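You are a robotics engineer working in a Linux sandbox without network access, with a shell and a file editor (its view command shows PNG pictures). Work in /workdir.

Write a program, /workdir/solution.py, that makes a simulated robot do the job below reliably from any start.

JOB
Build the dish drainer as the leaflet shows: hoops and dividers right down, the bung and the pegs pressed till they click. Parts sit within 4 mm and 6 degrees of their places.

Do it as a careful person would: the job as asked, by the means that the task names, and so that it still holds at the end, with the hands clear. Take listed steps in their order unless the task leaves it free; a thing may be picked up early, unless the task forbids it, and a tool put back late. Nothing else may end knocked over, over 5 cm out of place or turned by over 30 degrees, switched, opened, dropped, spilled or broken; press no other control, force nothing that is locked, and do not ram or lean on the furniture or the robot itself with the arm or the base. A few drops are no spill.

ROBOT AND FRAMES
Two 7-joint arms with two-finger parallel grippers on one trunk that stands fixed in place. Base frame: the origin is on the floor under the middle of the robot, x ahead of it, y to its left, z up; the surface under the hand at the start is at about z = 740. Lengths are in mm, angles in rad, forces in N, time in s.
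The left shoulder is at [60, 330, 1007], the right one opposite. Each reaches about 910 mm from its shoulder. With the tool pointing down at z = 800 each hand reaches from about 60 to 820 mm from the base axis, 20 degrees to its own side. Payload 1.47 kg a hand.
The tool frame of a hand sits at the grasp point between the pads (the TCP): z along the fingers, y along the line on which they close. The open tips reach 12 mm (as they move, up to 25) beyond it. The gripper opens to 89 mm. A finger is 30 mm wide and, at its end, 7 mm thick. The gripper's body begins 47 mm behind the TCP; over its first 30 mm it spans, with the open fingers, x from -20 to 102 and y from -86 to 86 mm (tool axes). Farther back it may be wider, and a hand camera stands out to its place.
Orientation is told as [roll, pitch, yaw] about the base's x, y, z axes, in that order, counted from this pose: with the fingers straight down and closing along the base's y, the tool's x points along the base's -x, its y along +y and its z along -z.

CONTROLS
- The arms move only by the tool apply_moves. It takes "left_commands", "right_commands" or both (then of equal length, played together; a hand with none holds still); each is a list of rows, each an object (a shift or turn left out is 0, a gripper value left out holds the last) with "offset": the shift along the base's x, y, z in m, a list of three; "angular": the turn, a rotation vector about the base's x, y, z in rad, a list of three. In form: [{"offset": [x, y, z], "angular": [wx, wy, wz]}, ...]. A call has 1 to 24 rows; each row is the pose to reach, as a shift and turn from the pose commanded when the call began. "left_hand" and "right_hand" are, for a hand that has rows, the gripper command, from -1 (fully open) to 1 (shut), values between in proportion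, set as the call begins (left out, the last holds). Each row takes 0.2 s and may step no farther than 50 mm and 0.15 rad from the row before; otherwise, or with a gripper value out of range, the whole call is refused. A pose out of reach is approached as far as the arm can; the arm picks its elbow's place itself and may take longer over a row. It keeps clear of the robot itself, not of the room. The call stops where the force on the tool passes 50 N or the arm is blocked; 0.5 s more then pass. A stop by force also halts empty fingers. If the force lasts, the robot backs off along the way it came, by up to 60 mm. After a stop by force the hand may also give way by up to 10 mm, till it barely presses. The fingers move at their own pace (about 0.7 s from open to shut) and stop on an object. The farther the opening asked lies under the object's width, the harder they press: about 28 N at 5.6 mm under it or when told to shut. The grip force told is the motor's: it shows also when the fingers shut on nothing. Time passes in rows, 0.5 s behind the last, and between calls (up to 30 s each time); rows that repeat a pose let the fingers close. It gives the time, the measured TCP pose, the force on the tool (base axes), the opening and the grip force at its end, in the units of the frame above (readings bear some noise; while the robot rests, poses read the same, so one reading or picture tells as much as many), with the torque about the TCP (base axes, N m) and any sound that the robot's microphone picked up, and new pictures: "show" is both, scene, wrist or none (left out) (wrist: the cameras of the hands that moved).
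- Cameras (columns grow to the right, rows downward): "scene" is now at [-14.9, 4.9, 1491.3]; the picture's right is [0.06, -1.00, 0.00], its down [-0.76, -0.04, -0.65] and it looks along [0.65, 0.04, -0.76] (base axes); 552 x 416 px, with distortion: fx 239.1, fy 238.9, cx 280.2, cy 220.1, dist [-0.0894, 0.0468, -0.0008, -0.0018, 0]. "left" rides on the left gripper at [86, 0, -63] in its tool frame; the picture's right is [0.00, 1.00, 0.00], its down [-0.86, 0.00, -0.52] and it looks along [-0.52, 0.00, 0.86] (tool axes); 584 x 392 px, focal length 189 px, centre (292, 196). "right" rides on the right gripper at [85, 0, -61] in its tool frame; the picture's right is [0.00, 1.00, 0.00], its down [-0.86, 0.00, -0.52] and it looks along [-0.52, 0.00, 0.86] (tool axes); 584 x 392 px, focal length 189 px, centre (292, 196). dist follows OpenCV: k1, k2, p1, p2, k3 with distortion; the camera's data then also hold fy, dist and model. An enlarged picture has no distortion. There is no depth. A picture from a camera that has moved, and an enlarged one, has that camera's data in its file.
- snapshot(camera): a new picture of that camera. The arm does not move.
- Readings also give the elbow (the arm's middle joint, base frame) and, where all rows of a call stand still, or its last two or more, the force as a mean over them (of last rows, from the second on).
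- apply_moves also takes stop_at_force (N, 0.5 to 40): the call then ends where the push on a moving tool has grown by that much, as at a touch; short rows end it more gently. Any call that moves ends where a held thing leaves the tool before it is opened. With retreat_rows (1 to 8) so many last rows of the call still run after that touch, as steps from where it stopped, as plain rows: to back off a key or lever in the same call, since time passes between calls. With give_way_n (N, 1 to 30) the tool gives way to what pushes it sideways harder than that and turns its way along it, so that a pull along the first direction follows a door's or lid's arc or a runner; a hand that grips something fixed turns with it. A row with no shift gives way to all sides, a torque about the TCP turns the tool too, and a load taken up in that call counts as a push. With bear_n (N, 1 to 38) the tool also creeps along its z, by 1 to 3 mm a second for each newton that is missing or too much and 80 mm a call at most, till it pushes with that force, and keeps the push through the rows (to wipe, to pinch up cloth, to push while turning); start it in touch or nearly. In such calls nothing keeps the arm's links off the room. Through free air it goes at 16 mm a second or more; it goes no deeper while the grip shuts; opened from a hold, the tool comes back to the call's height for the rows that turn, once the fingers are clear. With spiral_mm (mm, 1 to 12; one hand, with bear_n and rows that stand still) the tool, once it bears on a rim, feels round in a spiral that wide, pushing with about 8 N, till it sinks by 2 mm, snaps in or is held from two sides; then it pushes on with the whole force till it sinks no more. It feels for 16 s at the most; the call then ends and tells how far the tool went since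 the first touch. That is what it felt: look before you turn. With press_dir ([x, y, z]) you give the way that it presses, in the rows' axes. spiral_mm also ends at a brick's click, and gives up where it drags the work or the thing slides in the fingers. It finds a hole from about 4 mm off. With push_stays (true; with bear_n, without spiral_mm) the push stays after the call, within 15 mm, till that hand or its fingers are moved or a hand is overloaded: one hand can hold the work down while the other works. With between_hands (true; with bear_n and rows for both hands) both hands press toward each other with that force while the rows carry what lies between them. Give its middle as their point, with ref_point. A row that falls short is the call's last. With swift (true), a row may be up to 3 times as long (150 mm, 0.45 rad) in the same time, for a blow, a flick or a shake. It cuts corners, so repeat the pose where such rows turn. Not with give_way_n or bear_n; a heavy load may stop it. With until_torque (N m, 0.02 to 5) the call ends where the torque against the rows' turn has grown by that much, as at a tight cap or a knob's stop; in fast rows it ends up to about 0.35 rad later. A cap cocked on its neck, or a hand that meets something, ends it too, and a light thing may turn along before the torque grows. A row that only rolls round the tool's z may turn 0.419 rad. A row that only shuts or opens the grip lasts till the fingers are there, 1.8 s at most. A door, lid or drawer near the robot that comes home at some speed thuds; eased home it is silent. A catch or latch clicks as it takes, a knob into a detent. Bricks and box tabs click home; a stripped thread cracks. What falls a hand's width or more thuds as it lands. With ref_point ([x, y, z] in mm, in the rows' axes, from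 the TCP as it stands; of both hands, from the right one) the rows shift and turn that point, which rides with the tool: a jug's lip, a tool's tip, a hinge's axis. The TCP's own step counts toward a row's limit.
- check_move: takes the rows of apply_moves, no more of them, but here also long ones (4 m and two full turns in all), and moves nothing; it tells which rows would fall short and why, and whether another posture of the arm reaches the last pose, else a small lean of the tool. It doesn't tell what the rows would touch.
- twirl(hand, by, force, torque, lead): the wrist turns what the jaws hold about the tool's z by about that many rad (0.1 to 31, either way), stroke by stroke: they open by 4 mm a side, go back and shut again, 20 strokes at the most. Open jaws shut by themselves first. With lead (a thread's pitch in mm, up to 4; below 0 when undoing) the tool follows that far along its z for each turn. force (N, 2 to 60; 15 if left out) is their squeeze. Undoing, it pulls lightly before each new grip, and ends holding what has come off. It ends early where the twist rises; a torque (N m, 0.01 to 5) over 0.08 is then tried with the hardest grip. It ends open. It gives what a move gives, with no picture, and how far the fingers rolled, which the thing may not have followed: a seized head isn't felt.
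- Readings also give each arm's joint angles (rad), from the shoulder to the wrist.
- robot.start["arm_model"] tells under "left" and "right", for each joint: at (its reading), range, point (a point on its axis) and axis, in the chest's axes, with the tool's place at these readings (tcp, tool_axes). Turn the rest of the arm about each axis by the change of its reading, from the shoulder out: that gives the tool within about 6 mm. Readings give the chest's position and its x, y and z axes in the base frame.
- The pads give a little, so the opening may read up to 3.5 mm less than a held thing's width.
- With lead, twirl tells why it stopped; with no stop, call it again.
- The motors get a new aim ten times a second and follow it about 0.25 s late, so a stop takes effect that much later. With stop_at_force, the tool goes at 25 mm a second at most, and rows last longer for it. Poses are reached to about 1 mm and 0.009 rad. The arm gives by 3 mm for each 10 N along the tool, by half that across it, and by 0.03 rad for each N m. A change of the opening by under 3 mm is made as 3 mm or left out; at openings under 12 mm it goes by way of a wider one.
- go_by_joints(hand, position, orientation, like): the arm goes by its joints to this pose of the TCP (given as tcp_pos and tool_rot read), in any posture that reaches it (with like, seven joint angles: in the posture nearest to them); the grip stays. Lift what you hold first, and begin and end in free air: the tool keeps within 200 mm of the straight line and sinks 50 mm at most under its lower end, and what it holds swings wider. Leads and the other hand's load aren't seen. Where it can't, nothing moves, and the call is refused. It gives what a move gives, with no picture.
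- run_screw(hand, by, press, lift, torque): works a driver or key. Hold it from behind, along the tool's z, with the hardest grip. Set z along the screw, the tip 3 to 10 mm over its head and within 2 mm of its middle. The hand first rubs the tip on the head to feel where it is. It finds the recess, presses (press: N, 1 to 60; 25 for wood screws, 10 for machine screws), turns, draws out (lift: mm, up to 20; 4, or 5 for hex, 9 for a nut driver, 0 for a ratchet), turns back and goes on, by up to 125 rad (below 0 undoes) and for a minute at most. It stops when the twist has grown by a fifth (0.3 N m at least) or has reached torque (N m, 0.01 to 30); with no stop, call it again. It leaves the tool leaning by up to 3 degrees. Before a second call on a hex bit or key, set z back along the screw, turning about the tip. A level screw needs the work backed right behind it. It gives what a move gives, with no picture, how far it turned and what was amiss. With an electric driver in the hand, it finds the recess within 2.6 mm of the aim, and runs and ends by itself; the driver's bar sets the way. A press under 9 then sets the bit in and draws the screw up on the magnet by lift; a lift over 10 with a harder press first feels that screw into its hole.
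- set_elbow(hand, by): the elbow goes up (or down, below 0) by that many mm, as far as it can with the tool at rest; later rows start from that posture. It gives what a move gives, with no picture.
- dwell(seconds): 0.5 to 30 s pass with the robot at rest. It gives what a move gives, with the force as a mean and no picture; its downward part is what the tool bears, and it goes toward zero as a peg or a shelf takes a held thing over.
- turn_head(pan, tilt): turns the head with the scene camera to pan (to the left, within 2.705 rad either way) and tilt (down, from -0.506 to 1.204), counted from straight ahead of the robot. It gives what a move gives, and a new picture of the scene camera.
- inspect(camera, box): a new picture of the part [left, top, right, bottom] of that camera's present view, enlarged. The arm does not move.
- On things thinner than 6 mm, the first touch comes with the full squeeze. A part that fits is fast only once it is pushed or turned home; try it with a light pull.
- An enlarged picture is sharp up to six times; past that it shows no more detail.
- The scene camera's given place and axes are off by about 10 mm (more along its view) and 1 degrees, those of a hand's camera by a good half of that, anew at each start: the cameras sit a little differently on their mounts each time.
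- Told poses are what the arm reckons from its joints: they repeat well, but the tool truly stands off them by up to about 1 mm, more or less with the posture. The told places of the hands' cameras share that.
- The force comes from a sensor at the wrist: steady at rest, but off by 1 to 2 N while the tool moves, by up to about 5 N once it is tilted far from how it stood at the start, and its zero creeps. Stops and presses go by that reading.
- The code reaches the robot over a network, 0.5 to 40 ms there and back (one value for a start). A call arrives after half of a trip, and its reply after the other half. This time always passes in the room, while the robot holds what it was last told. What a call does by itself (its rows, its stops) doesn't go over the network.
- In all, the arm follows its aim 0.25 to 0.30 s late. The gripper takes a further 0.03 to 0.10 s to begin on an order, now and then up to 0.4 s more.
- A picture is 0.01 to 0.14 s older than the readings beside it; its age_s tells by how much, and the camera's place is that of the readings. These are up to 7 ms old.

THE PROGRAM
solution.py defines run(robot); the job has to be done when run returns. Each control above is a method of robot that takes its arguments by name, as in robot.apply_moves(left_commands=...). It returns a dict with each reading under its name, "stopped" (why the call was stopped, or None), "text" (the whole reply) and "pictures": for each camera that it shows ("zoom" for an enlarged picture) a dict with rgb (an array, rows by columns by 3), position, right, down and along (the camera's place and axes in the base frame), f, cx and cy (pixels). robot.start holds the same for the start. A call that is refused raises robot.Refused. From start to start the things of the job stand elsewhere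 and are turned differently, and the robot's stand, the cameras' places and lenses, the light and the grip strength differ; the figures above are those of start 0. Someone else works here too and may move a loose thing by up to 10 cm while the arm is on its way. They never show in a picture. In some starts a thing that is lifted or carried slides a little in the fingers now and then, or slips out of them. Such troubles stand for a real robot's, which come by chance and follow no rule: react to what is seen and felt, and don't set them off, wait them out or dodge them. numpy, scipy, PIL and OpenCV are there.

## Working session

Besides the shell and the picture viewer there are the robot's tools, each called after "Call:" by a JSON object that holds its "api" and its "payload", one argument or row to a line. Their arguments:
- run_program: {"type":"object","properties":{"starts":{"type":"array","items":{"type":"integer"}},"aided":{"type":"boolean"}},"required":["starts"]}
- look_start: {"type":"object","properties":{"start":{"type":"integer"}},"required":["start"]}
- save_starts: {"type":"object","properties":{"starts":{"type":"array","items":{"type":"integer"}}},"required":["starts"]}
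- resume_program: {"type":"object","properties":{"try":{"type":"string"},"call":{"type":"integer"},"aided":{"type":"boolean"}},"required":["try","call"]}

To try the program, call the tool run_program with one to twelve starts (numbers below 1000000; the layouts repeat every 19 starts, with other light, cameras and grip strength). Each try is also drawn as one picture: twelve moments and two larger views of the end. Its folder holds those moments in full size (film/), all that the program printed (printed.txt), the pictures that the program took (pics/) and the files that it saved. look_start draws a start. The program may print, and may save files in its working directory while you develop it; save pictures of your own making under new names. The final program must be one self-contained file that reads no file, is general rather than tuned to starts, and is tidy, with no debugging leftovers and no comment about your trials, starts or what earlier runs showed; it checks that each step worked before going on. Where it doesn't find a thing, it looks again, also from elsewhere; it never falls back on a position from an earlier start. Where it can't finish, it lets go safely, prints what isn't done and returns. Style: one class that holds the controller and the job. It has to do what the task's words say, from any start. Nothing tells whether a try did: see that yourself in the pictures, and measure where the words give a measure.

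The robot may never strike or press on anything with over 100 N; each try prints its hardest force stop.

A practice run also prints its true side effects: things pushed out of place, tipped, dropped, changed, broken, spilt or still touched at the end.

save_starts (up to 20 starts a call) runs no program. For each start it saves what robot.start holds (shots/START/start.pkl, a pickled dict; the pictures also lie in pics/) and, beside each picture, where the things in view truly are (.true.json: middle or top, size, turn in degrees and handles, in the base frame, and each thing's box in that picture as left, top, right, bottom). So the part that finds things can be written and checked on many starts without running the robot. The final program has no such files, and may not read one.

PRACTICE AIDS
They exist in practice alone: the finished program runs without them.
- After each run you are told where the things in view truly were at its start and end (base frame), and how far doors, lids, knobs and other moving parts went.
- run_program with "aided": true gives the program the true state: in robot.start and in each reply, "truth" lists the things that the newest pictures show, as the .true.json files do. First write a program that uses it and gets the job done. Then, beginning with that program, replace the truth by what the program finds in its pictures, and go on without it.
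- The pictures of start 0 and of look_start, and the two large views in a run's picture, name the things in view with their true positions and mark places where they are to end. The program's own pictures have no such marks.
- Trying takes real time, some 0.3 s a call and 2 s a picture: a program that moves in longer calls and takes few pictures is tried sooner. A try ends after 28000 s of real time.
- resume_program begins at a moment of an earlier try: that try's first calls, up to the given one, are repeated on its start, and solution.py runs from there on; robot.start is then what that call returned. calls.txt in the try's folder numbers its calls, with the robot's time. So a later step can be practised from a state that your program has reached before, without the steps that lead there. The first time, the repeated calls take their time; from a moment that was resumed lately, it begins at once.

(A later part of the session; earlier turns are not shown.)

Call:
{"api": "run_program", "payload": {
  "starts": [0],
  "aided": true
}}

```text
start 0: the program ran to its end; ended at 20 s after 16 calls; force stops 0; side effects: none; picture: runs/004_start0/film.png
truly, at the start (base frame, mm): drainer base middle [588.0, 60.0, 769.0], turned -170.0 degrees; plate hoop middle [680.0, 308.0, 802.0], turned -90.0 degrees; plate hoop middle [679.0, 351.0, 802.0], turned -90.0 degrees; plate hoop middle [679.0, 394.0, 802.0], turned -90.0 degrees; plate hoop middle [679.0, 437.0, 802.0], turned -90.0 degrees; plate hoop middle [679.0, 480.0, 802.0], turned -90.0 degrees; flatware caddy middle [592.0, -233.0, 792.0], turned 26.0 degrees; caddy divider middle [524.0, 332.0, 800.0], turned -90.0 degrees; caddy divider middle [524.0, 412.0, 800.0], turned -90.0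 degrees; glass peg middle [511.0, -98.0, 803.0], turned -90.0 degrees; glass peg middle [511.0, -156.0, 803.0], turned -90.0 degrees; glass peg middle [512.0, -214.0, 803.0], turned -90.0 degrees; glass peg middle [512.0, -272.0, 803.0], turned -90.0 degrees; drain bung middle [704.0, -247.0, 767.0], turned 45.0 degrees; beige kit board middle [610.0, 103.0, 758.0], turned -90.0 degrees
truly, at the end (base frame, mm): drainer base middle [588.0, 60.0, 769.0], turned -170.0 degrees; plate hoop middle [680.0, 308.0, 802.0], turned -90.0 degrees; plate hoop middle [679.0, 351.0, 802.0], turned -90.0 degrees; plate hoop middle [679.0, 394.0, 802.0], turned -90.0 degrees; plate hoop middle [679.0, 437.0, 802.0], turned -90.0 degrees; plate hoop middle [679.0, 480.0, 802.0], turned -90.0 degrees; flatware caddy middle [592.0, -233.0, 792.0], turned 26.0 degrees; caddy divider middle [524.0, 332.0, 800.0], turned -90.0 degrees; caddy divider middle [524.0, 412.0, 800.0], turned -90.0 degrees; glass peg middle [511.0, -98.0, 803.0], turned -90.0 degrees; glass peg middle [511.0, -156.0, 803.0], turned -90.0 degrees; glass peg middle [512.0, -214.0, 803.0], turned -90.0 degrees; glass peg middle [512.0, -272.0, 803.0], turned -90.0 degrees; drain bung middle [704.0, -247.0, 767.0], turned 45.0 degrees; beige kit board middle [610.0, 103.0, 758.0], turned -90.0 degrees; dish drainer leaflet middle [890.0, 105.0, 873.0], turned -90.0 degrees
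-0.2, -0.2]
left_wrist_torque: [0.02, 0.0, 0.0]
left_finger_gap: 89.0
left_gripper_force: 0.2
left_joint angles: [3.065, -1.18, -1.627, 0.803, -1.093, 1.948, -2.347]
left_elbow: [335.0, 299.1, 1116.0]
left hand out of reach, approached as far as the arm can: row 7 (row 7: joint 1 at its end (1 is at the shoulder); short by 9.0 mm and 0.105 rad)
right_tcp_pos: [300.6, -559.5, 1079.9]
right_tool_rot: [0.0, -0.002, 0.0]
right_wrist_force: [-0.3, 0.2, 0.2]
right_wrist_torque: [-0.03, -0.05, 0.0]
right_finger_gap: 89.0
right_gripper_force: 0.1
right_joint angles: [0.956, -1.271, -0.787, 2.08, -0.857, 2.03, -2.948]
right_elbow: [-64.9, -571.1, 1129.2]
left joints allow a turn about the tool's z of: [0.698, -5.411]
chest position: [0.1, -0.1, 1007.1]
chest axes: [[1.0, 0.0, 0.0], [0.0, 1.0, 0.0001], [0.0, -0.0001, 1.0]]
head pan, tilt: [0.058, 0.864]
time_s: 16.0
left_tcp_pos: [639.7, 401.0, 980.9]
left_tool_rot: [-0.002, -0.004, 0.005]
left_wrist_force: [0.0, -0.1, -0.3]
left_wrist_torque: [0.01, 0.0, 0.01]
left_finger_gap: 89.0
left_gripper_force: 0.0
left_joint angles: [2.136, -1.162, -1.417, 1.419, -1.183, 1.766, -2.653]
left_elbow: [245.8, 526.9, 1131.0]
right_tcp_pos: [300.9, -558.9, 1079.9]
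right_tool_rot: [0.0, -0.002, 0.0]
right_wrist_force: [-0.1, 0.1, 0.1]
right_wrist_torque: [-0.01, -0.02, 0.0]
right_finger_gap: 89.0
right_gripper_force: 0.0
right_joint angles: [0.956, -1.271, -0.787, 2.08, -0.857, 2.03, -2.948]
right_elbow: [-64.9, -571.1, 1129.2]
left joints allow a turn about the tool's z of: [0.349, -6.109]
chest position: [-0.0, 0.1, 1007.1]
chest axes: [[1.0, 0.0001, 0.0], [-0.0001, 1.0, 0.0], [0.0, 0.0, 1.0]]
head pan, tilt: [0.058, 0.864]
time_s: 20.0
left_tcp_pos: [639.7, 400.6, 980.9]
left_tool_rot: [-0.002, -0.004, 0.004]
left_wrist_force: [0.1, -0.3, -0.3]
left_wrist_torque: [0.04, 0.02, 0.0]
left_finger_gap: 89.0
left_gripper_force: 0.1
left_joint angles: [2.138, -1.162, -1.419, 1.417, -1.183, 1.766, -2.653]
left_elbow: [245.8, 526.0, 1130.9]
right_tcp_pos: [618.8, -232.2, 960.2]
right_tool_rot: [0.0, -0.002, 0.0]
right_wrist_force: [-0.1, 0.0, 0.3]
right_wrist_torque: [0.01, -0.02, -0.01]
right_finger_gap: 89.0
right_gripper_force: 0.1
right_joint angles: [2.342, -0.887, -1.681, 1.574, -0.887, 1.484, -2.436]
right_elbow: [258.2, -459.2, 1188.0]
right joints allow a turn about the tool's z of: [5.934, -0.698]
chest position: [-0.0, 0.0, 1007.1]
chest axes: [[1.0, 0.0, 0.0], [0.0, 1.0, 0.0], [0.0, 0.0, 1.0]]
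head pan, tilt: [0.058, 0.864]
```

```bash
cd /workdir; ls runs/004_start0/pics/*.png; cat > dev/mont.py <<'EOF'
import sys, cv2, numpy as np
out=sys.argv[1]; cols=int(sys.argv[2]); sc=float(sys.argv[3]); fs=sys.argv[4:]
ims=[]
for f in fs:
    rot=f.endswith(':r')
    if rot: f=f[:-2]
    im=cv2.imread(f)
    if rot: im=im[::-1,::-1].copy()
    im=cv2.resize(im,None,fx=sc,fy=sc,interpolation=cv2.INTER_CUBIC if sc>1 else cv2.INTER_AREA)
    cv2.putText(im,'/'.join(f.split('/')[-3::2]),(3,12),0,0.4,(0,0,255),1)
    ims.append(im)
h=max(i.shape[0] for i in ims); w=max(i.shape[1] for i in ims)
rows=(len(ims)+cols-1)//cols
M=np.zeros((rows*h,cols*w,3),np.uint8)
for k,i in enumerate(ims):
    M[k//cols*h:k//cols*h+i.shape[0],k%cols*w:k%cols*w+i.shape[1]]=i
cv2.imwrite(out,M)
EOF
P=runs/004_start0/pics; python3 dev/mont.py /tmp/m.png 1 2 $P/004_zoom.png; python3 dev/mont.py /tmp/m2.png 2 1.2 $P/006_left.png:r $P/007_zoom.png:r $P/008_zoom.png:r $P/009_zoom.png:r $P/010_zoom.png:r $P/011_zoom.png:r
```

```text
runs/004_start0/pics/000_left.png
runs/004_start0/pics/000_right.png
runs/004_start0/pics/000_scene.png
runs/004_start0/pics/004_zoom.png
runs/004_start0/pics/006_left.png
runs/004_start0/pics/007_zoom.png
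runs/004_start0/pics/008_zoom.png
runs/004_start0/pics/009_zoom.png
runs/004_start0/pics/010_zoom.png
runs/004_start0/pics/011_zoom.png
runs/004_start0/pics/014_left.png
runs/004_start0/pics/016_left.png
runs/004_start0/pics/019_right.png
```

View /tmp/m.png

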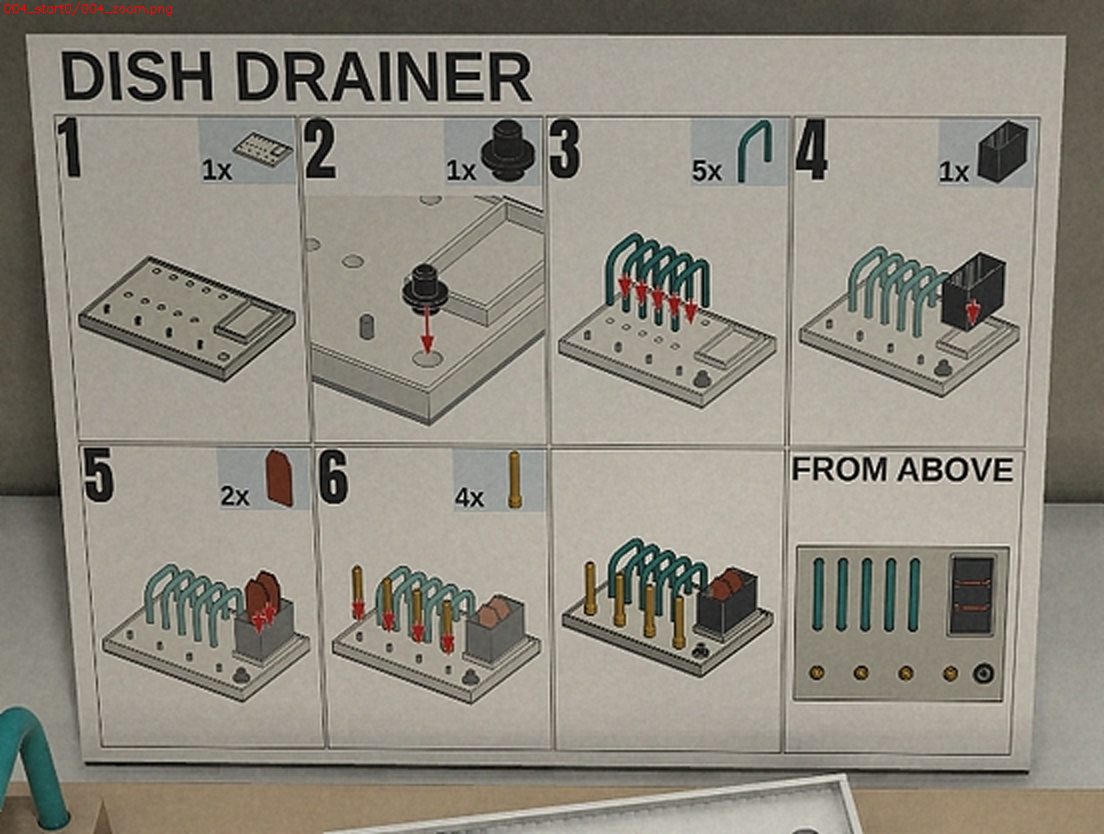

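View /tmp/m2.png

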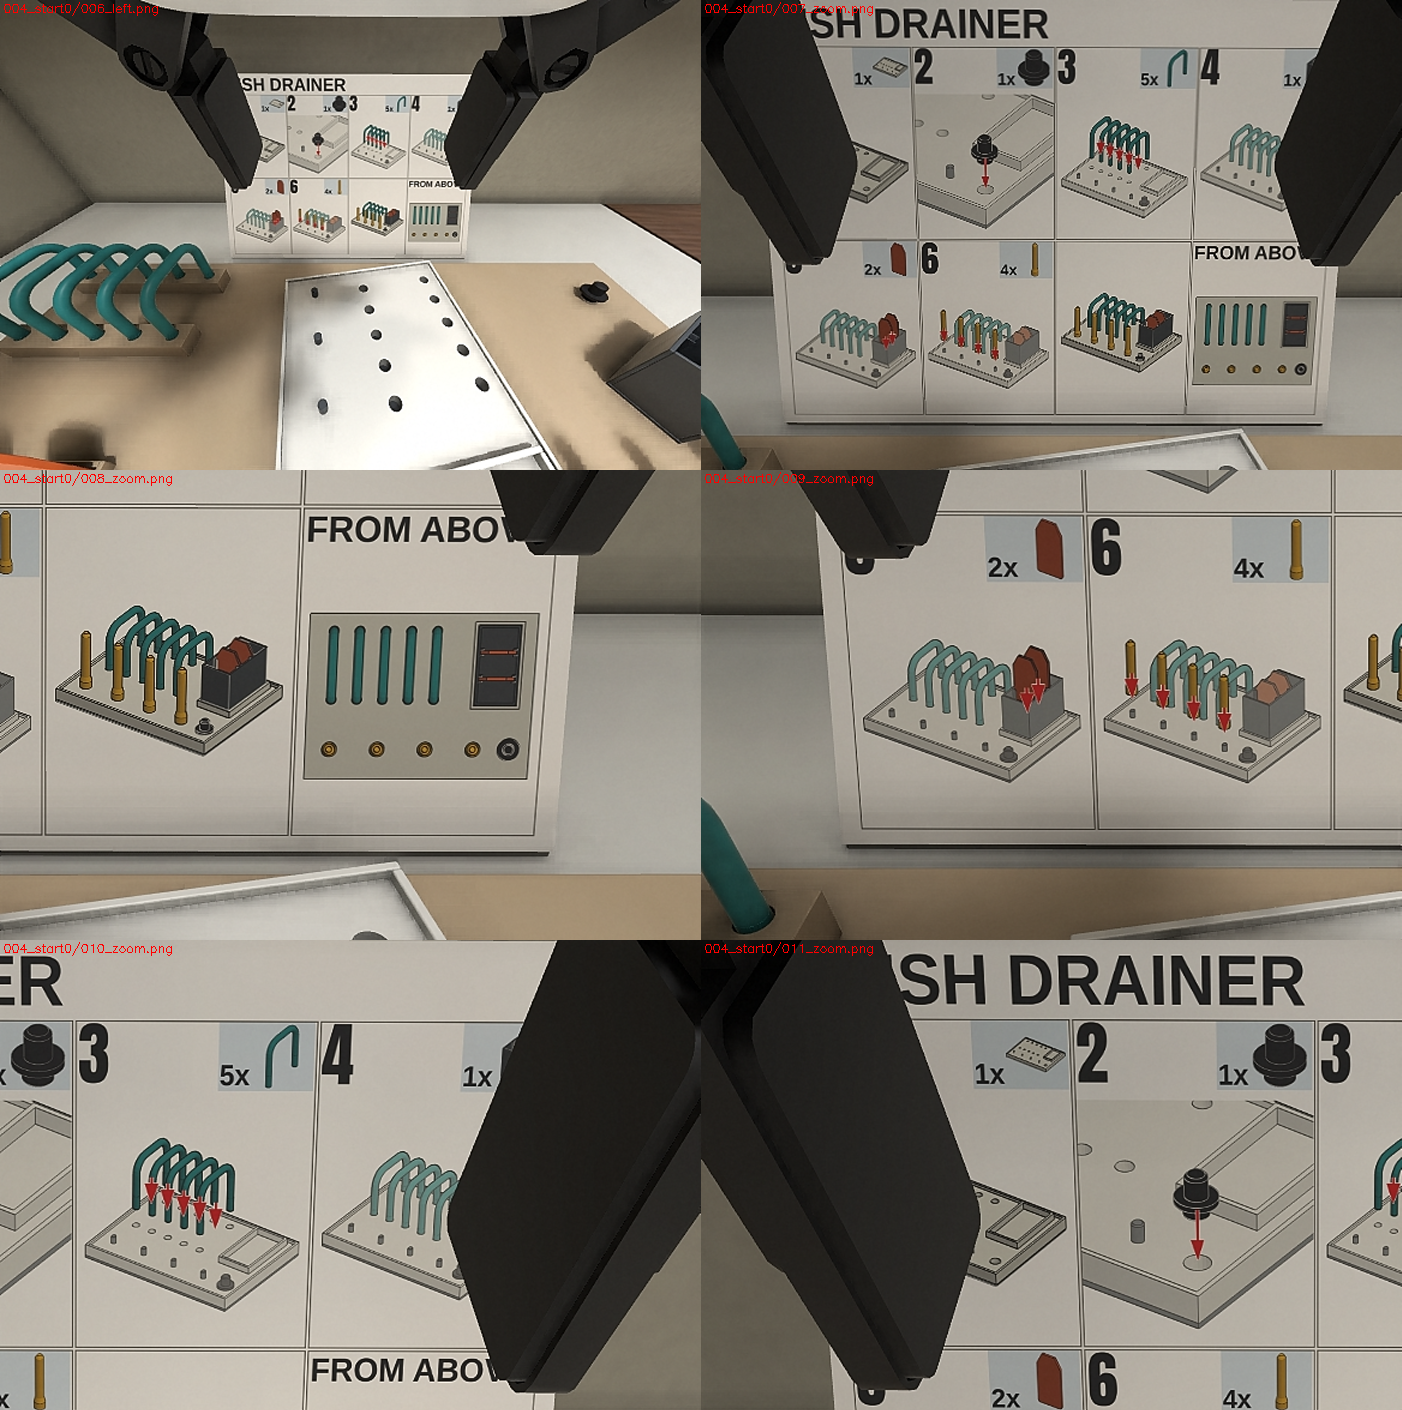

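```bash
cd /workdir; P=runs/004_start0/pics; python3 dev/mont.py /tmp/m2.png 2 1.3 $P/014_left.png $P/016_left.png $P/019_right.png; python3 dev/mont.py /tmp/m.png 4 0.75 shots/{1,2,3,4,5,6,7,8,9,10,11,12}/pics/000_scene.png; head -c 2500 runs/004_start0/printed.txt | tail -c 1500; cat runs/004_start0/pics/007_zoom.json
```

```text
1
left_joint angles: [0.969, -1.279, -0.785, 2.077, -0.862, 2.04, -2.939]
left_elbow: [-61.9, 573.1, 1127.1]
right_tcp_pos: [300.5, -559.3, 1079.9]
right_tool_rot: [0.0, -0.002, 0.0]
right_wrist_force: [-0.3, 0.2, 0.1]
right_wrist_torque: [-0.03, -0.05, 0.0]
right_finger_gap: 89.0
right_gripper_force: 0.1
right_joint angles: [0.956, -1.271, -0.787, 2.08, -0.857, 2.03, -2.948]
right_elbow: [-64.9, -571.1, 1129.2]
right joints allow a turn about the tool's z of: [6.283, -0.524]
chest position: [-0.0, 0.0, 1007.1]
chest axes: [[1.0, 0.0, 0.0], [0.0, 1.0, 0.0], [0.0, 0.0, 1.0]]
head pan, tilt: [0.058, 0.864]
time_s: 11.3
left_tcp_pos: [600.2, 100.5, 1000.5]
left_tool_rot: [0.002, -0.344, 0.003]
left_wrist_force: [0.6, -0.2, 0.0]
left_wrist_torque: [0.04, 0.06, 0.02]
left_finger_gap: 89.0
left_gripper_force: 0.0
left_joint angles: [2.421, -0.6, -1.689, 1.801, -0.918, 1.112, -2.147]
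left_elbow: [223.0, 403.8, 1245.0]
right_tcp_pos: [300.4, -559.3, 1080.0]
right_tool_rot: [-0.002, -0.002, 0.0]
right_wrist_force: [-0.2, 0.1, 0.3]
right_wrist_torque: [-0.01, -0.03, 0.0]
right_finger_gap: 89.0
right_gripper_force: 0.0
right_joint angles: [0.955, -1.272, -0.787, 2.082, -0.857, 2.03, -2.948]
right_elbow: [-64.9, -571.1, 1129.2]
left joints allow a turn about the tool's z of: [1.047, -5.411]
chest position: [0.1, 0.0, 1007.1]
chest axes: [[1.0, -0.0001, -0.0001], [0.0001, 1.0, 0.0], [0.0001, 0.0, 1.0]]
head pan, tilt: [0.058, 0.864]
time_s: 13.3
left_tcp_pos: [625.8, 72.8, 966.1]
left_too{"position": [497.3, 99.8, 1031.6], "right": [-0.0031, 1.0, 0.0016], "down": [0.63, 0.0007, 0.7766], "along": [0.7766, 0.0035, -0.63], "f": 436.4, "cx": 285.1, "cy": 83.0, "age_s": 0.032}
```

View /tmp/m2.png

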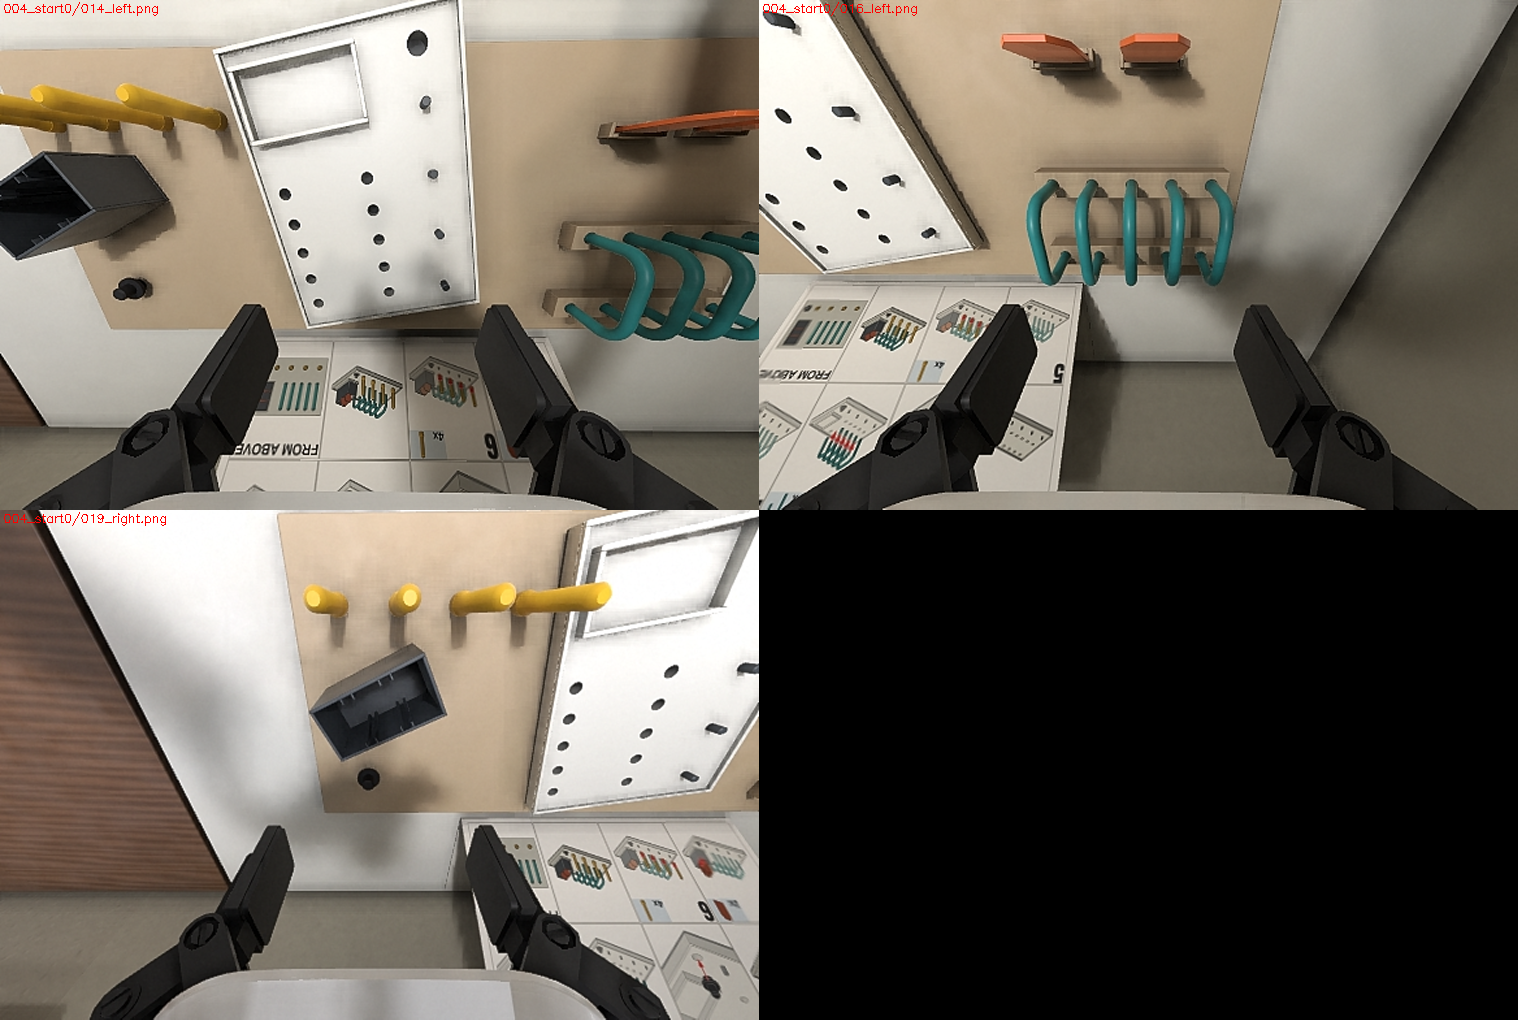

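View /tmp/m.png

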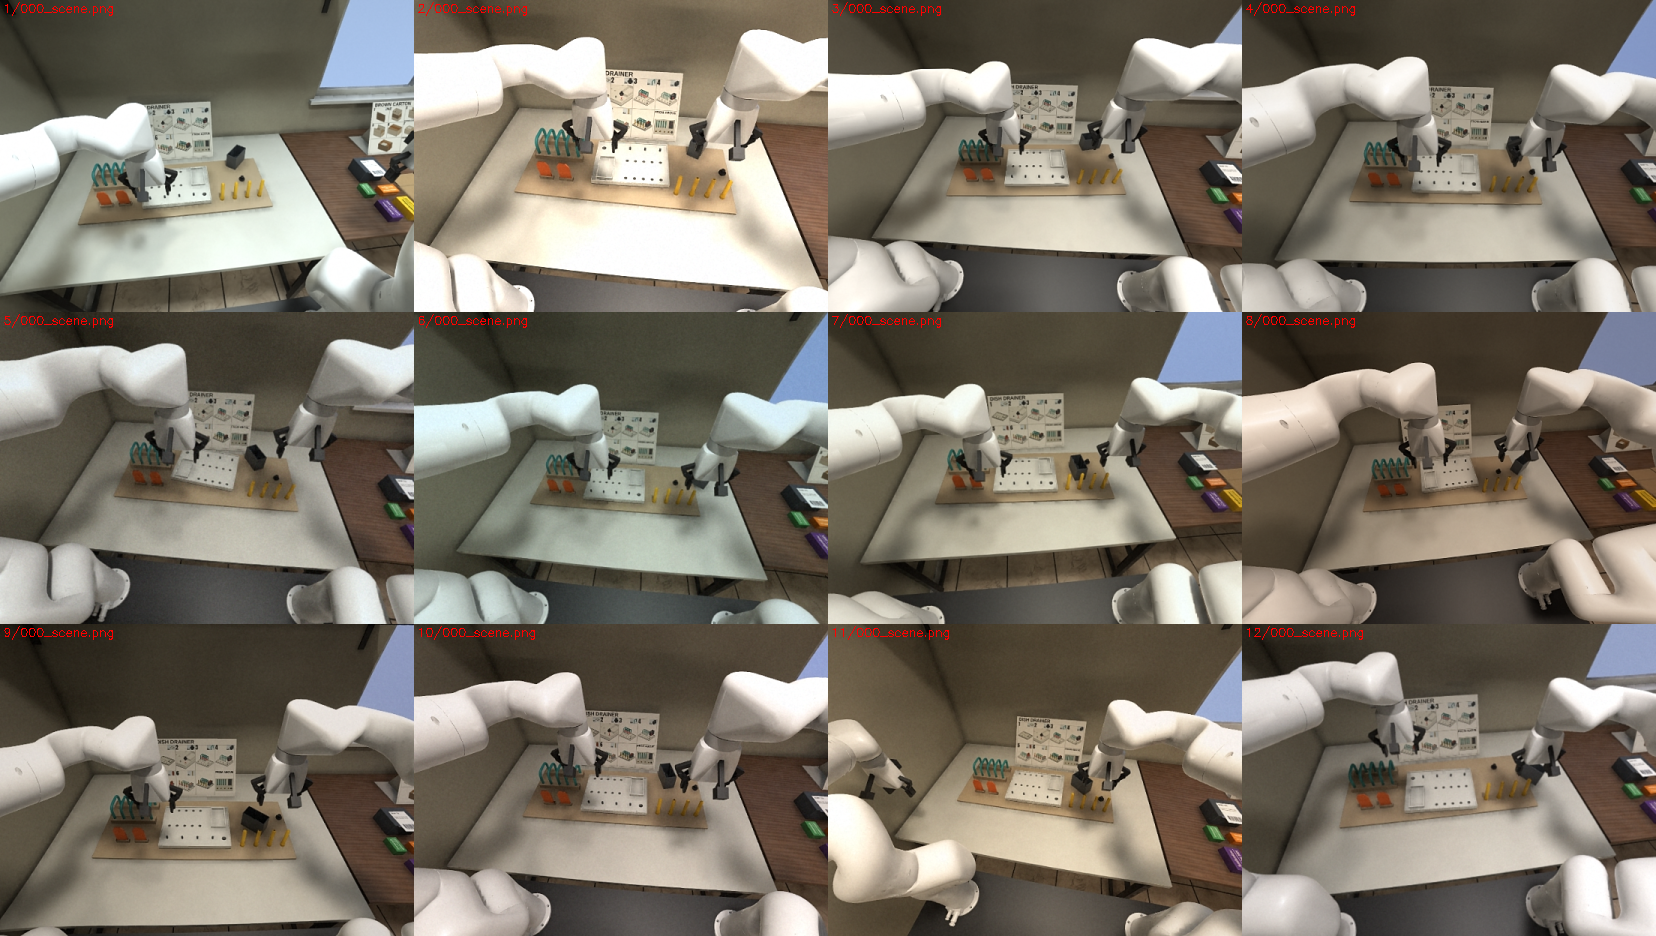

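```bash
cd /workdir; cat > dev/kin0.py <<'EOF'
import pickle, numpy as np
from scipy.spatial.transform import Rotation as Rot
np.set_printoptions(precision=3,suppress=True,linewidth=150)
def fk(m,q):
    R=np.eye(3); t=np.zeros(3); pts=[];axs=[]
    for i in range(7):
        a=np.array(m['axis'][i]); a=a/np.linalg.norm(a); p=np.array(m['point'][i])
        pts.append(R@p+t); axs.append(R@a)
        Ri=Rot.from_rotvec(a*(q[i]-m['at'][i])).as_matrix()
        t=t+R@(p-Ri@p); R=R@Ri
    return R@np.array(m['tcp'])+t, R@np.array(m['tool_axes']).T, np.array(pts), np.array(axs)
if __name__=='__main__':
  for s in (0,1,11):
    d=pickle.load(open(f'shots/{s}/start.pkl','rb'))
    for h in ('left','right'):
        m=d['arm_model'][h]
        p,R,pts,axs=fk(m,np.zeros(7))
        print(s,h,p,R.ravel()); 
        if s==0: print(np.c_[pts,axs])
        # camera in tool
        pic=d['pictures'][h]
        Rt=Rot.from_euler('xyz',d[h+'_tool_rot']).as_matrix()@np.diag([-1,1,-1])
        print('cam',Rt.T@(pic['position']-d[h+'_tcp_pos']), (Rt.T@np.array([pic['right'],pic['down'],pic['along']]).T).T.ravel(), pic['f'],pic['cx'],pic['cy'])
  for s in range(19):
    d=pickle.load(open(f'shots/{s}/start.pkl','rb'))
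    o=[]
    for h in ('left','right'):
        pic=d['pictures'][h]
        Rt=Rot.from_euler('xyz',d[h+'_tool_rot']).as_matrix()@np.diag([-1,1,-1])
        o+=list(Rt.T@(pic['position']-d[h+'_tcp_pos']))+list(Rt.T@pic['along'])+[pic['f']]
    print(s,np.array(o), d['pictures']['scene']['f'], np.round(d['left_joint angles'],1), d['chest position'][2])
EOF
python3 dev/kin0.py
```

```text
0 left [-41.177 330.171 882.263] [-1. -0. -0.  0. -1.  0. -0.  0.  1.]
[[ 60.    330.      0.      0.      0.     -1.   ]
 [ 60.    330.      0.      0.      1.      0.   ]
 [ 60.007 330.011 292.962   0.     -0.     -1.   ]
 [112.469 330.015 292.962   0.      1.     -0.   ]
 [ 34.91  330.036 635.454   0.     -0.     -1.   ]
 [ 34.91  330.036 635.454   0.      1.     -0.   ]
 [-41.098 330.09  732.463   0.     -0.     -1.   ]]
cam [ 86.4  -0.2 -64.4] [-0.     1.     0.001 -0.855  0.    -0.518 -0.518 -0.001  0.855] 189.2 292.0 196.0
0 right [ -41.068 -329.939  882.364] [-1. -0.  0.  0. -1. -0.  0. -0.  1.]
[[  60.    -330.       0.       0.       0.       1.   ]
 [  60.    -330.       0.       0.       1.       0.   ]
 [  59.968 -330.024  292.989   -0.       0.       1.   ]
 [ 112.441 -329.974  293.021   -0.       1.       0.   ]
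 [  34.921 -330.042  635.552    0.      -0.       1.   ]
 [  34.921 -330.042  635.552   -0.       1.       0.   ]
 [ -41.08  -329.986  732.564    0.      -0.       1.   ]]
cam [ 85.18  -0.1  -60.17] [-0.001  1.     0.001 -0.855 -0.001 -0.519 -0.519 -0.001  0.855] 189.2 292.0 196.0
1 left [-41.108 330.023 882.426] [-1. -0. -0.  0. -1. -0. -0. -0.  1.]
cam [ 86.1   0.3 -63.8] [-0.     1.    -0.001 -0.855 -0.001 -0.518 -0.518  0.001  0.855] 189.2 292.0 196.0
1 right [ -41.021 -330.049  882.301] [-1.  0.  0. -0. -1.  0.  0.  0.  1.]
cam [ 85.9   0.  -62.5] [-0.     1.     0.    -0.855  0.    -0.518 -0.518 -0.     0.855] 189.2 292.0 196.0
11 left [-40.926 329.955 882.275] [-1. -0.  0.  0. -1. -0.  0. -0.  1.]
cam [ 86.301  -0.327 -63.8  ] [ 0.     1.    -0.001 -0.856 -0.001 -0.517 -0.517  0.001  0.856] 189.2 292.0 196.0
11 right [ -40.991 -329.904  882.364] [-1. -0. -0.  0. -1.  0. -0.  0.  1.]
cam [ 86.2    -0.028 -62.6  ] [ 0.001  1.    -0.001 -0.856 -0.    -0.517 -0.517  0.001  0.856] 189.2 292.0 196.0
0 [ 86.4    -0.2   -64.4    -0.518  -0.001   0.855 189.2    85.18   -0.1   -60.17   -0.519  -0.001   0.855 189.2  ] 239.1 [ 1.1 -0.3 -0.4  2.  -0.1  1.4 -2.4] 1007.1
1 [ 86.1     0.3   -63.8    -0.518   0.001   0.855 189.2    85.9     0.    -62.5    -0.518  -0.      0.855 189.2  ] 283.2 [ 0.8 -0.2 -0.3  2.1 -0.   1.2 -2.6] 1007.0
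2 [ 86.128  -0.7   -63.828  -0.519   0.002   0.855 189.2    87.238  -0.2   -61.687  -0.519   0.001   0.855 189.2  ] 313.2 [ 0.9 -0.2 -0.4  2.  -0.1  1.3 -2.6] 1007.0
3 [ 86.      0.1   -63.9    -0.517  -0.001   0.856 189.2    86.2    -0.128 -62.5    -0.518  -0.002   0.856 189.2  ] 240.6 [ 0.7 -0.2 -0.2  2.1 -0.   1.2 -2.6] 1006.9
4 [ 86.301  -0.159 -63.6    -0.515  -0.001   0.857 189.2    86.501   0.327 -62.8    -0.516  -0.001   0.856 189.2  ] 268.2 [ 0.7 -0.3 -0.1  2.  -0.   1.4 -2.5] 1006.8
5 [ 86.2     0.3   -63.4    -0.518   0.001   0.855 189.2    85.912   0.1   -62.858  -0.518   0.001   0.856 189.2  ] 258.9 [ 1.1 -0.4 -0.4  2.  -0.1  1.5 -2.4] 1007.0
6 [ 85.8     0.272 -63.6    -0.517  -0.      0.856 189.2    86.175  -0.035 -62.772  -0.517  -0.      0.856 189.2  ] 241.7 [ 0.7 -0.2 -0.3  2.  -0.1  1.3 -2.6] 1007.2
7 [ 86.501  -0.227 -64.     -0.518  -0.001   0.856 189.2    86.3     0.    -62.3    -0.517  -0.      0.856 189.2  ] 262.7 [ 0.5 -0.1  0.   2.   0.   1.2 -2.6] 1007.2
8 [ 86.699   0.473 -64.     -0.518   0.001   0.855 189.2    86.125  -0.272 -62.728  -0.519   0.002   0.855 189.2  ] 230.9 [ 0.7 -0.1  0.   1.8  0.   1.5 -2.4] 1006.9
9 [ 85.772   0.3   -64.072  -0.516  -0.001   0.857 189.2    86.      0.    -62.3    -0.518  -0.      0.856 189.2  ] 278.4 [ 0.7 -0.2 -0.2  2.1 -0.1  1.3 -2.7] 1007.0
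10 [ 86.2    -0.1   -63.9    -0.519  -0.      0.855 189.2    85.974  -0.074 -62.972  -0.518  -0.001   0.855 189.2  ] 258.9 [ 0.7 -0.3 -0.3  2.1 -0.1  1.4 -2.7] 1006.9
11 [ 86.301  -0.327 -63.8    -0.517   0.001   0.856 189.2    86.2    -0.028 -62.6    -0.517   0.001   0.856 189.2  ] 240.5 [-0.6 -0.3 -0.3  2.2 -0.1  1.2  2.4] 1006.9
12 [ 86.5     0.1   -63.9    -0.517   0.001   0.856 189.2    86.175  -0.1   -62.772  -0.516   0.001   0.857 189.2  ] 284.6 [ 0.1  0.2  0.4  1.6 -0.1  1.4 -2.6] 1007.0
13 [ 86.28    0.254 -63.934  -0.517  -0.001   0.856 189.2    86.401  -0.327 -62.5    -0.518  -0.      0.855 189.2  ] 304.2 [ 1.1 -0.4 -0.4  2.1 -0.2  1.5 -2.4] 1007.1
14 [ 85.9     0.    -63.9    -0.515   0.001   0.857 189.2    86.4    -0.127 -62.6    -0.517  -0.      0.856 189.2  ] 287.6 [ 0.5 -0.1  0.1  2.   0.   1.2 -2.6] 1006.8
15 [ 85.5    -0.129 -63.6    -0.516  -0.001   0.856 189.2    86.2    -0.1   -62.6    -0.517   0.001   0.856 189.2  ] 275.3 [ 0.9 -0.2 -0.4  2.  -0.1  1.3 -2.6] 1007.0
16 [ 85.2    -0.1   -63.4    -0.517   0.001   0.856 189.2    86.3    -0.175 -62.3    -0.517  -0.      0.856 189.2  ] 268.2 [ 0.9 -0.3 -0.3  2.1 -0.1  1.4 -2.5] 1006.9
17 [ 85.8    -0.2   -64.     -0.517   0.      0.856 189.2    84.7    -0.1   -59.8    -0.517   0.001   0.856 189.2  ] 273.7 [-0.5 -0.3 -0.3  2.  -0.1  1.4  2.4] 1007.0
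18 [ 86.3    -0.127 -64.     -0.518   0.001   0.856 189.2    86.3     0.127 -62.6    -0.517   0.      0.856 189.2  ] 241.7 [ 0.5 -0.1  0.   1.9  0.   1.3 -2.6] 1007.0
```

```bash
cd /workdir; cat > dev/xlib.py <<'EOF'
import numpy as np, pickle, cv2
from scipy.spatial.transform import Rotation as Rot
DOWN=np.diag([-1.,1,-1])
LO=np.array([-3.054,-2.02,-3.054,-0.052,-3.054,-1.658,-3.054]); HI=np.array([3.054,2.059,3.054,3.159,3.054,3.106,3.054])
LINKS=np.array([[0,0,0],[0,0,0],[0,0,293.],[52.5,0,0],[-77.5,0,342.5],[0,0,0],[-76,0,97.]])
SIDE={'left':1,'right':-1}
def rz(a): c,s=np.cos(a),np.sin(a); return np.array([[c,-s,0],[s,c,0],[0,0,1]])
def ry(a): c,s=np.cos(a),np.sin(a); return np.array([[c,0,s],[0,1,0],[-s,0,c]])
def rx(a): c,s=np.cos(a),np.sin(a); return np.array([[1,0,0],[0,c,-s],[0,s,c]])
def fk(hand,q):
    s=SIDE[hand]; p=np.array([60,330.*s,1007]); R=np.eye(3); P=[];A=[]
    for i in range(7):
        p=p+R@LINKS[i]; P.append(p)
        if i%2: A.append(R[:,1]); R=R@ry(q[i])
        else: A.append(-s*R[:,2]); R=R@rz(-s*q[i])
    return p+R[:,2]*150, R@np.diag([-1.,-1,1]), np.array(P), np.array(A)
def ik(hand,p,R):
    s=SIDE[hand]; w=p-247*R[:,2]; b=np.arctan2(w[1]-330*s,w[0]-60)
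    q=np.array([-s*b,0.4,0,1.4,0,1.3,0])
    R0=fk(hand,q)[1]; q[6]=-s*np.arctan2(R[:,0]@R0[:,1],R[:,0]@R0[:,0])
    free=[0,1,3,4,5,6]
    for it in range(40):
        t,Rt,P,A=fk(hand,q)
        e=np.r_[p-t,200*Rot.from_matrix(R@Rt.T).as_rotvec()]
        if np.abs(e).max()<0.05:
            q[6]=(q[6]+np.pi)%(2*np.pi)-np.pi
            return q
        J=np.r_[np.cross(A,t-P).T,200*A.T][:,free]
        d=np.linalg.solve(J.T@J+20*np.eye(6),J.T@e)
        q[free]+=d*min(1,0.4/np.abs(d).max()); q[3]=max(q[3],0.42)
    return None
def tool(yaw,tilt=0):
    # yaw: heading of the tool's x (camera side); tilt>0: fingers point toward that heading
    return rz(yaw+np.pi)@DOWN@ry(tilt)
class X:
    def __init__(s,robot):
        s.robot=robot; s.r=robot.start; s.log=[]
    def pose(s,hand):
        return np.array(s.r[hand+'_tcp_pos']), Rot.from_euler('xyz',s.r[hand+'_tool_rot']).as_matrix()@DOWN
    def jgo(s,hand,p,R):
        p=np.array(p,float); q=ik(hand,p,R)
        if q is None: print('no ik',hand,p); return False
        try:
            s.r=s.robot.go_by_joints(hand=hand,position=list(p),orientation=list(Rot.from_matrix(R@DOWN).as_euler('xyz')),like=list(np.clip(q,LO,HI)))
        except s.robot.Refused as e:
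            print('refused',hand,p,q.round(2),e); return False
        print('jgo',hand,p,q.round(2),'->',s.r[hand+'_tcp_pos'],np.round(s.r[hand+'_joint angles'],2),s.r['time_s'],s.r['stopped'])
        return True
    def go(s,hand,p,R=None,step=40,hold=0,grip=None,**kw):
        c,R0=s.pose(hand)
        w=np.zeros(3) if R is None else Rot.from_matrix(R@R0.T).as_rotvec()
        d=np.array(p)-c
        n=int(max(1,np.ceil(np.linalg.norm(d)/step),np.ceil(np.linalg.norm(w)/0.13)))
        rows=[{'offset':list(d*(i+1)/n/1000),'angular':list(w*(i+1)/n)} for i in range(n)]
        rows+=[rows[-1]]*hold
        if grip is not None: kw[hand+'_hand']=grip
        s.r=s.robot.apply_moves(**{hand+'_commands':rows},**kw)
        print('go',hand,np.round(p,1),'->',s.r[hand+'_tcp_pos'],s.r[hand+'_tool_rot'],s.r[hand+'_wrist_force'],s.r[hand+'_finger_gap'],s.r['time_s'],s.r['stopped'])
    def pic(s,cam,box=None,tag=''):
        z=s.robot.snapshot(camera=cam) if box is None else s.robot.inspect(camera=cam,box=[int(b) for b in box])
        p=list(z['pictures'].values())[0]
        s.log.append(dict(cam=cam,tag=tag,pic=p,r={k:v for k,v in s.r.items() if k not in('pictures','arm_model')},truth=z.get('truth'),taken=z.get('taken')))
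        return p
    def zoom_at(s,cam,P,z,tag=''):
        p,R=s.pose(cam); a=0.5445
        C=p+R@[86,0,-63.]; Rc=R@np.array([[0,1,0],[-np.cos(a),0,-np.sin(a)],[-np.sin(a),0,np.cos(a)]]).T
        v=Rc.T@(np.array(P)-C); u=189.2*v[:2]/v[2]+[292,196]; h=np.array([292,196])/z
        u=np.clip(u,h,[584,392]-h)
        return s.pic(cam,np.r_[u-h,u+h],tag)
    def save(s): pickle.dump(s.log,open('log.pkl','wb'))
EOF
cat > dev/e1.py <<'EOF'
def run(robot):
    x=X(robot); d=np.radians
    x.jgo('left',[280,400,1050],tool(d(90))); x.jgo('right',[280,-400,1050],tool(d(-90)))
    x.pic('scene')
    B=np.array([577,16,775.])
    for hand,yaws in (('left',(-150,-90,-30,30,90)),('right',(150,90,30,-30,-90))):
        for y in yaws:
            x.jgo(hand,[577,16,930],tool(d(y)))
            x.r=robot.dwell(seconds=0.5)
            x.pic(hand,tag='base')
        x.jgo(hand,[480,16,900],tool(d(-120*SIDE[hand]),d(-15))); x.r=robot.dwell(seconds=0.5); x.pic(hand,tag='base')
        x.jgo(hand,[540,16,900],tool(d(0),d(30))); x.r=robot.dwell(seconds=0.5); x.pic(hand,tag='base')
        x.jgo(hand,[540,16,1000],tool(d(0),d(15))); x.r=robot.dwell(seconds=0.5); x.pic(hand,tag='base')
        if hand=='left':
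            x.jgo(hand,[660,130,880],tool(d(-90),d(-20))); x.r=robot.dwell(seconds=0.5); x.pic(hand,tag='hoop'); x.zoom_at(hand,[659,220,810],2.5,'hoop')
            x.jgo(hand,[659,263,920],tool(d(0))); x.r=robot.dwell(seconds=0.5); x.pic(hand,tag='hoop'); x.zoom_at(hand,[659,263,810],2,'hoop')
            x.jgo(hand,[440,280,930],tool(d(-150),d(-10))); x.r=robot.dwell(seconds=0.5); x.pic(hand,tag='div'); x.zoom_at(hand,[504,247,810],3,'div')
            x.jgo(hand,[504,247,920],tool(d(-90))); x.r=robot.dwell(seconds=0.5); x.pic(hand,tag='div'); x.zoom_at(hand,[504,247,810],3,'div')
            x.jgo(hand,[280,400,1050],tool(d(90)))
        else:
            x.jgo(hand,[420,-240,930],tool(d(150),d(-10))); x.r=robot.dwell(seconds=0.5); x.pic(hand,tag='peg'); x.zoom_at(hand,[484,-241,805],3,'peg')
            x.jgo(hand,[590,-430,850],tool(d(-90),d(-15))); x.r=robot.dwell(seconds=0.5); x.pic(hand,tag='bung'); x.zoom_at(hand,[584,-394,767],5,'bung')
            x.jgo(hand,[690,-330,920],tool(d(0),d(15))); x.r=robot.dwell(seconds=0.5); x.pic(hand,tag='caddy'); x.zoom_at(hand,[714,-330,815],2.5,'caddy')
            x.jgo(hand,[700,-330,920],tool(d(90))); x.r=robot.dwell(seconds=0.5); x.pic(hand,tag='caddy'); x.zoom_at(hand,[714,-330,815],2.5,'caddy')
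    print(x.r['text'])
    x.save()
EOF
cat dev/xlib.py dev/e1.py > solution.py; python3 -c "
import sys; sys.path.insert(0,'dev')
from xlib import *
print(tool(np.pi).round(2), tool(0,0.3).round(2))
print(fk('left',[1.054, -0.337, -0.365, 2.011, -0.119, 1.449, -2.417])[:2], fk('right',[1.504, -0.384, -0.897, 2.011, -0.304, 1.386, -2.44])[:2])
print(ik('left',np.array([577,16,930.]),tool(0.5)))
"
```

```text
[[-1.  0.  0.]
 [ 0.  1.  0.]
 [ 0.  0. -1.]] [[ 0.96 -0.    0.3 ]
 [-0.   -1.   -0.  ]
 [ 0.3   0.   -0.96]]
(array([ 376.18163651,  109.03132864, 1086.975368  ]), array([[-9.99997369e-01, -2.03053215e-03, -1.06754649e-03],
       [-2.03124230e-03,  9.99997716e-01,  6.64554347e-04],
       [ 1.06619465e-03,  6.66721044e-04, -9.99999209e-01]])) (array([ 436.43418507, -154.79565707, 1053.77883179]), array([[-9.99999387e-01, -6.78223810e-05,  1.10479359e-03],
       [-6.90491893e-05,  9.99999381e-01, -1.11044089e-03],
       [-1.10471759e-03, -1.11051649e-03, -9.99998773e-01]]))
[ 5.45806463e-01  4.87600279e-01  0.00000000e+00  1.48974898e+00
 -6.34630700e-11  1.16424240e+00  1.04580646e+00]
```

Call:
{"api": "run_program", "payload": {
  "starts": [4],
  "aided": true
}}

```text
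start 4: the program ran to its end; ended at 105 s after 84 calls; force stops 0; side effects: none; picture: runs/005_start4/film.png
truly, at the start (base frame, mm): drainer base middle [577.0, 16.0, 769.0], turned -91.0 degrees; plate hoop middle [659.0, 220.0, 802.0], turned -91.0 degrees; plate hoop middle [659.0, 263.0, 802.0], turned -91.0 degrees; plate hoop middle [660.0, 306.0, 802.0], turned -91.0 degrees; plate hoop middle [660.0, 349.0, 802.0], turned -91.0 degrees; plate hoop middle [661.0, 392.0, 802.0], turned -91.0 degrees; flatware caddy middle [714.0, -330.0, 792.0], turned 95.0 degrees; caddy divider middle [504.0, 247.0, 800.0], turned -91.0 degrees; caddy divider middle [505.0, 327.0, 800.0], turned -91.0 degrees; glass peg middle [485.0, -183.0, 803.0], turned -91.0 degrees; glass peg middle [484.0, -241.0, 803.0], turned -91.0 degrees; glass peg middle [484.0, -299.0, 803.0], turned -91.0 degrees; glass peg middle [483.0, -357.0, 803.0], turned -91.0 degrees; drain bung middle [584.0, -394.0, 767.0], turned 77.0 degrees; beige kit board middle [587.0, 16.0, 758.0], turned -91.0 degrees
truly, at the end (base frame, mm): drainer base middle [577.0, 16.0, 769.0], turned -91.0 degrees; plate hoop middle [659.0, 220.0, 802.0], turned -91.0 degrees; plate hoop middle [659.0, 263.0, 802.0], turned -91.0 degrees; plate hoop middle [660.0, 306.0, 802.0], turned -91.0 degrees; plate hoop middle [660.0, 349.0, 802.0], turned -91.0 degrees; plate hoop middle [661.0, 392.0, 802.0], turned -91.0 degrees; flatware caddy middle [714.0, -330.0, 792.0], turned 95.0 degrees; caddy divider middle [504.0, 247.0, 800.0], turned -91.0 degrees; caddy divider middle [505.0, 327.0, 800.0], turned -91.0 degrees; glass peg middle [485.0, -183.0, 803.0], turned -91.0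 degrees; glass peg middle [484.0, -241.0, 803.0], turned -91.0 degrees; glass peg middle [484.0, -299.0, 803.0], turned -91.0 degrees; glass peg middle [483.0, -357.0, 803.0], turned -91.0 degrees; drain bung middle [584.0, -394.0, 767.0], turned 77.0 degrees; dish drainer leaflet middle [882.0, -4.0, 873.0], turned -91.0 degrees; beige kit board middle [587.0, 16.0, 758.0], turned -91.0 degrees
 61.4 None
jgo right [577.  16. 930.] [ 0.59  0.55  0.    1.39  0.    1.2  -0.98] -> [577.1, 16.2, 930.2] [ 0.59  0.55  0.    1.39 -0.    1.2  -0.98] 64.3 None
jgo right [577.  16. 930.] [ 0.59  0.55  0.    1.39 -0.    1.2   0.07] -> [577.2, 16.0, 929.9] [ 0.59  0.56 -0.    1.39  0.    1.2   0.07] 67.3 None
jgo right [577.  16. 930.] [ 0.59  0.55  0.    1.39 -0.    1.2   1.11] -> [577.0, 16.0, 929.9] [ 0.59  0.55 -0.    1.39  0.    1.2   1.11] 70.2 None
jgo right [577.  16. 930.] [0.59 0.55 0.   1.39 0.   1.2  2.16] -> [577.0, 16.1, 930.1] [ 0.61  0.55 -0.03  1.39  0.02  1.2   2.15] 73.1 None
jgo right [480.  16. 900.] [ 0.78  0.36  0.    1.77 -0.29  1.1  -1.17] -> [480.5, 15.5, 900.6] [ 0.72  0.36  0.07  1.77 -0.31  1.1  -1.15] 78.6 None
jgo right [540.  16. 900.] [ 0.68  0.27  0.    2.04 -0.7   0.52  1.25] -> [540.0, 15.8, 900.0] [ 0.7   0.27 -0.01  2.05 -0.69  0.51  1.24] 83.2 None
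jgo right [ 540.   16. 1000.] [ 0.68  0.24  0.    1.71 -0.2   0.99  0.77] -> [539.2, 16.4, 999.4] [ 0.66  0.23  0.02  1.72 -0.2   0.99  0.77] 85.5 None
jgo right [ 420. -240.  930.] [ 0.31 -0.38  0.    2.56 -0.17  0.85 -2.2 ] -> [419.8, -240.4, 929.6] [ 0.32 -0.38 -0.02  2.56 -0.18  0.85 -2.2 ] 90.6 None
jgo right [ 590. -430.  850.] [-0.28  0.41  0.    1.84  0.3   0.98  1.11] -> [589.9, -430.5, 849.5] [-0.26  0.42 -0.02  1.84  0.32  0.98  1.1 ] 96.1 None
jgo right [ 690. -330.  920.] [ 0.    0.4   0.    1.74 -0.    0.74  0.  ] -> [689.7, -330.2, 919.9] [-0.    0.4   0.    1.74 -0.    0.74  0.  ] 99.9 None
jgo right [ 700. -330.  920.] [-0.    0.63  0.    1.29 -0.    1.22 -1.57] -> [700.2, -330.0, 920.1] [-0.01  0.63  0.02  1.29 -0.01  1.22 -1.56] 104.2 None
time_s: 105.2
left_tcp_pos: [280.1, 400.0, 1049.8]
left_tool_rot: [-0.004, -0.003, -1.571]
left_wrist_force: [-0.1, -0.1, 0.4]
left_mean force: [-0.13, -0.06, 0.27]
left_wrist_torque: [0.01, 0.0, 0.0]
left_finger_gap: 88.7
left_gripper_force: 0.0
left_joint angles: [-0.323, -0.869, 0.009, 2.489, 0.009, 1.525, 1.253]
left_elbow: [-120.2, 269.1, 1236.0]
right_tcp_pos: [700.2, -330.1, 920.0]
right_tool_rot: [0.0, 0.002, -1.574]
right_wrist_force: [-0.2, 0.0, -0.1]
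right_mean force: [-0.21, -0.02, -0.19]
right_wrist_torque: [-0.01, -0.03, 0.0]
right_finger_gap: 88.7
right_gripper_force: 0.0
right_joint angles: [-0.014, 0.634, 0.021, 1.288, -0.01, 1.22, -1.562]
right_elbow: [276.1, -332.0, 1212.1]
chest position: [0.0, 0.0, 1006.8]
chest axes: [[1.0, 0.0, 0.0], [0.0, 1.0, 0.0], [0.0, 0.0, 1.0]]
head pan, tilt: [-0.012, 0.869]
```

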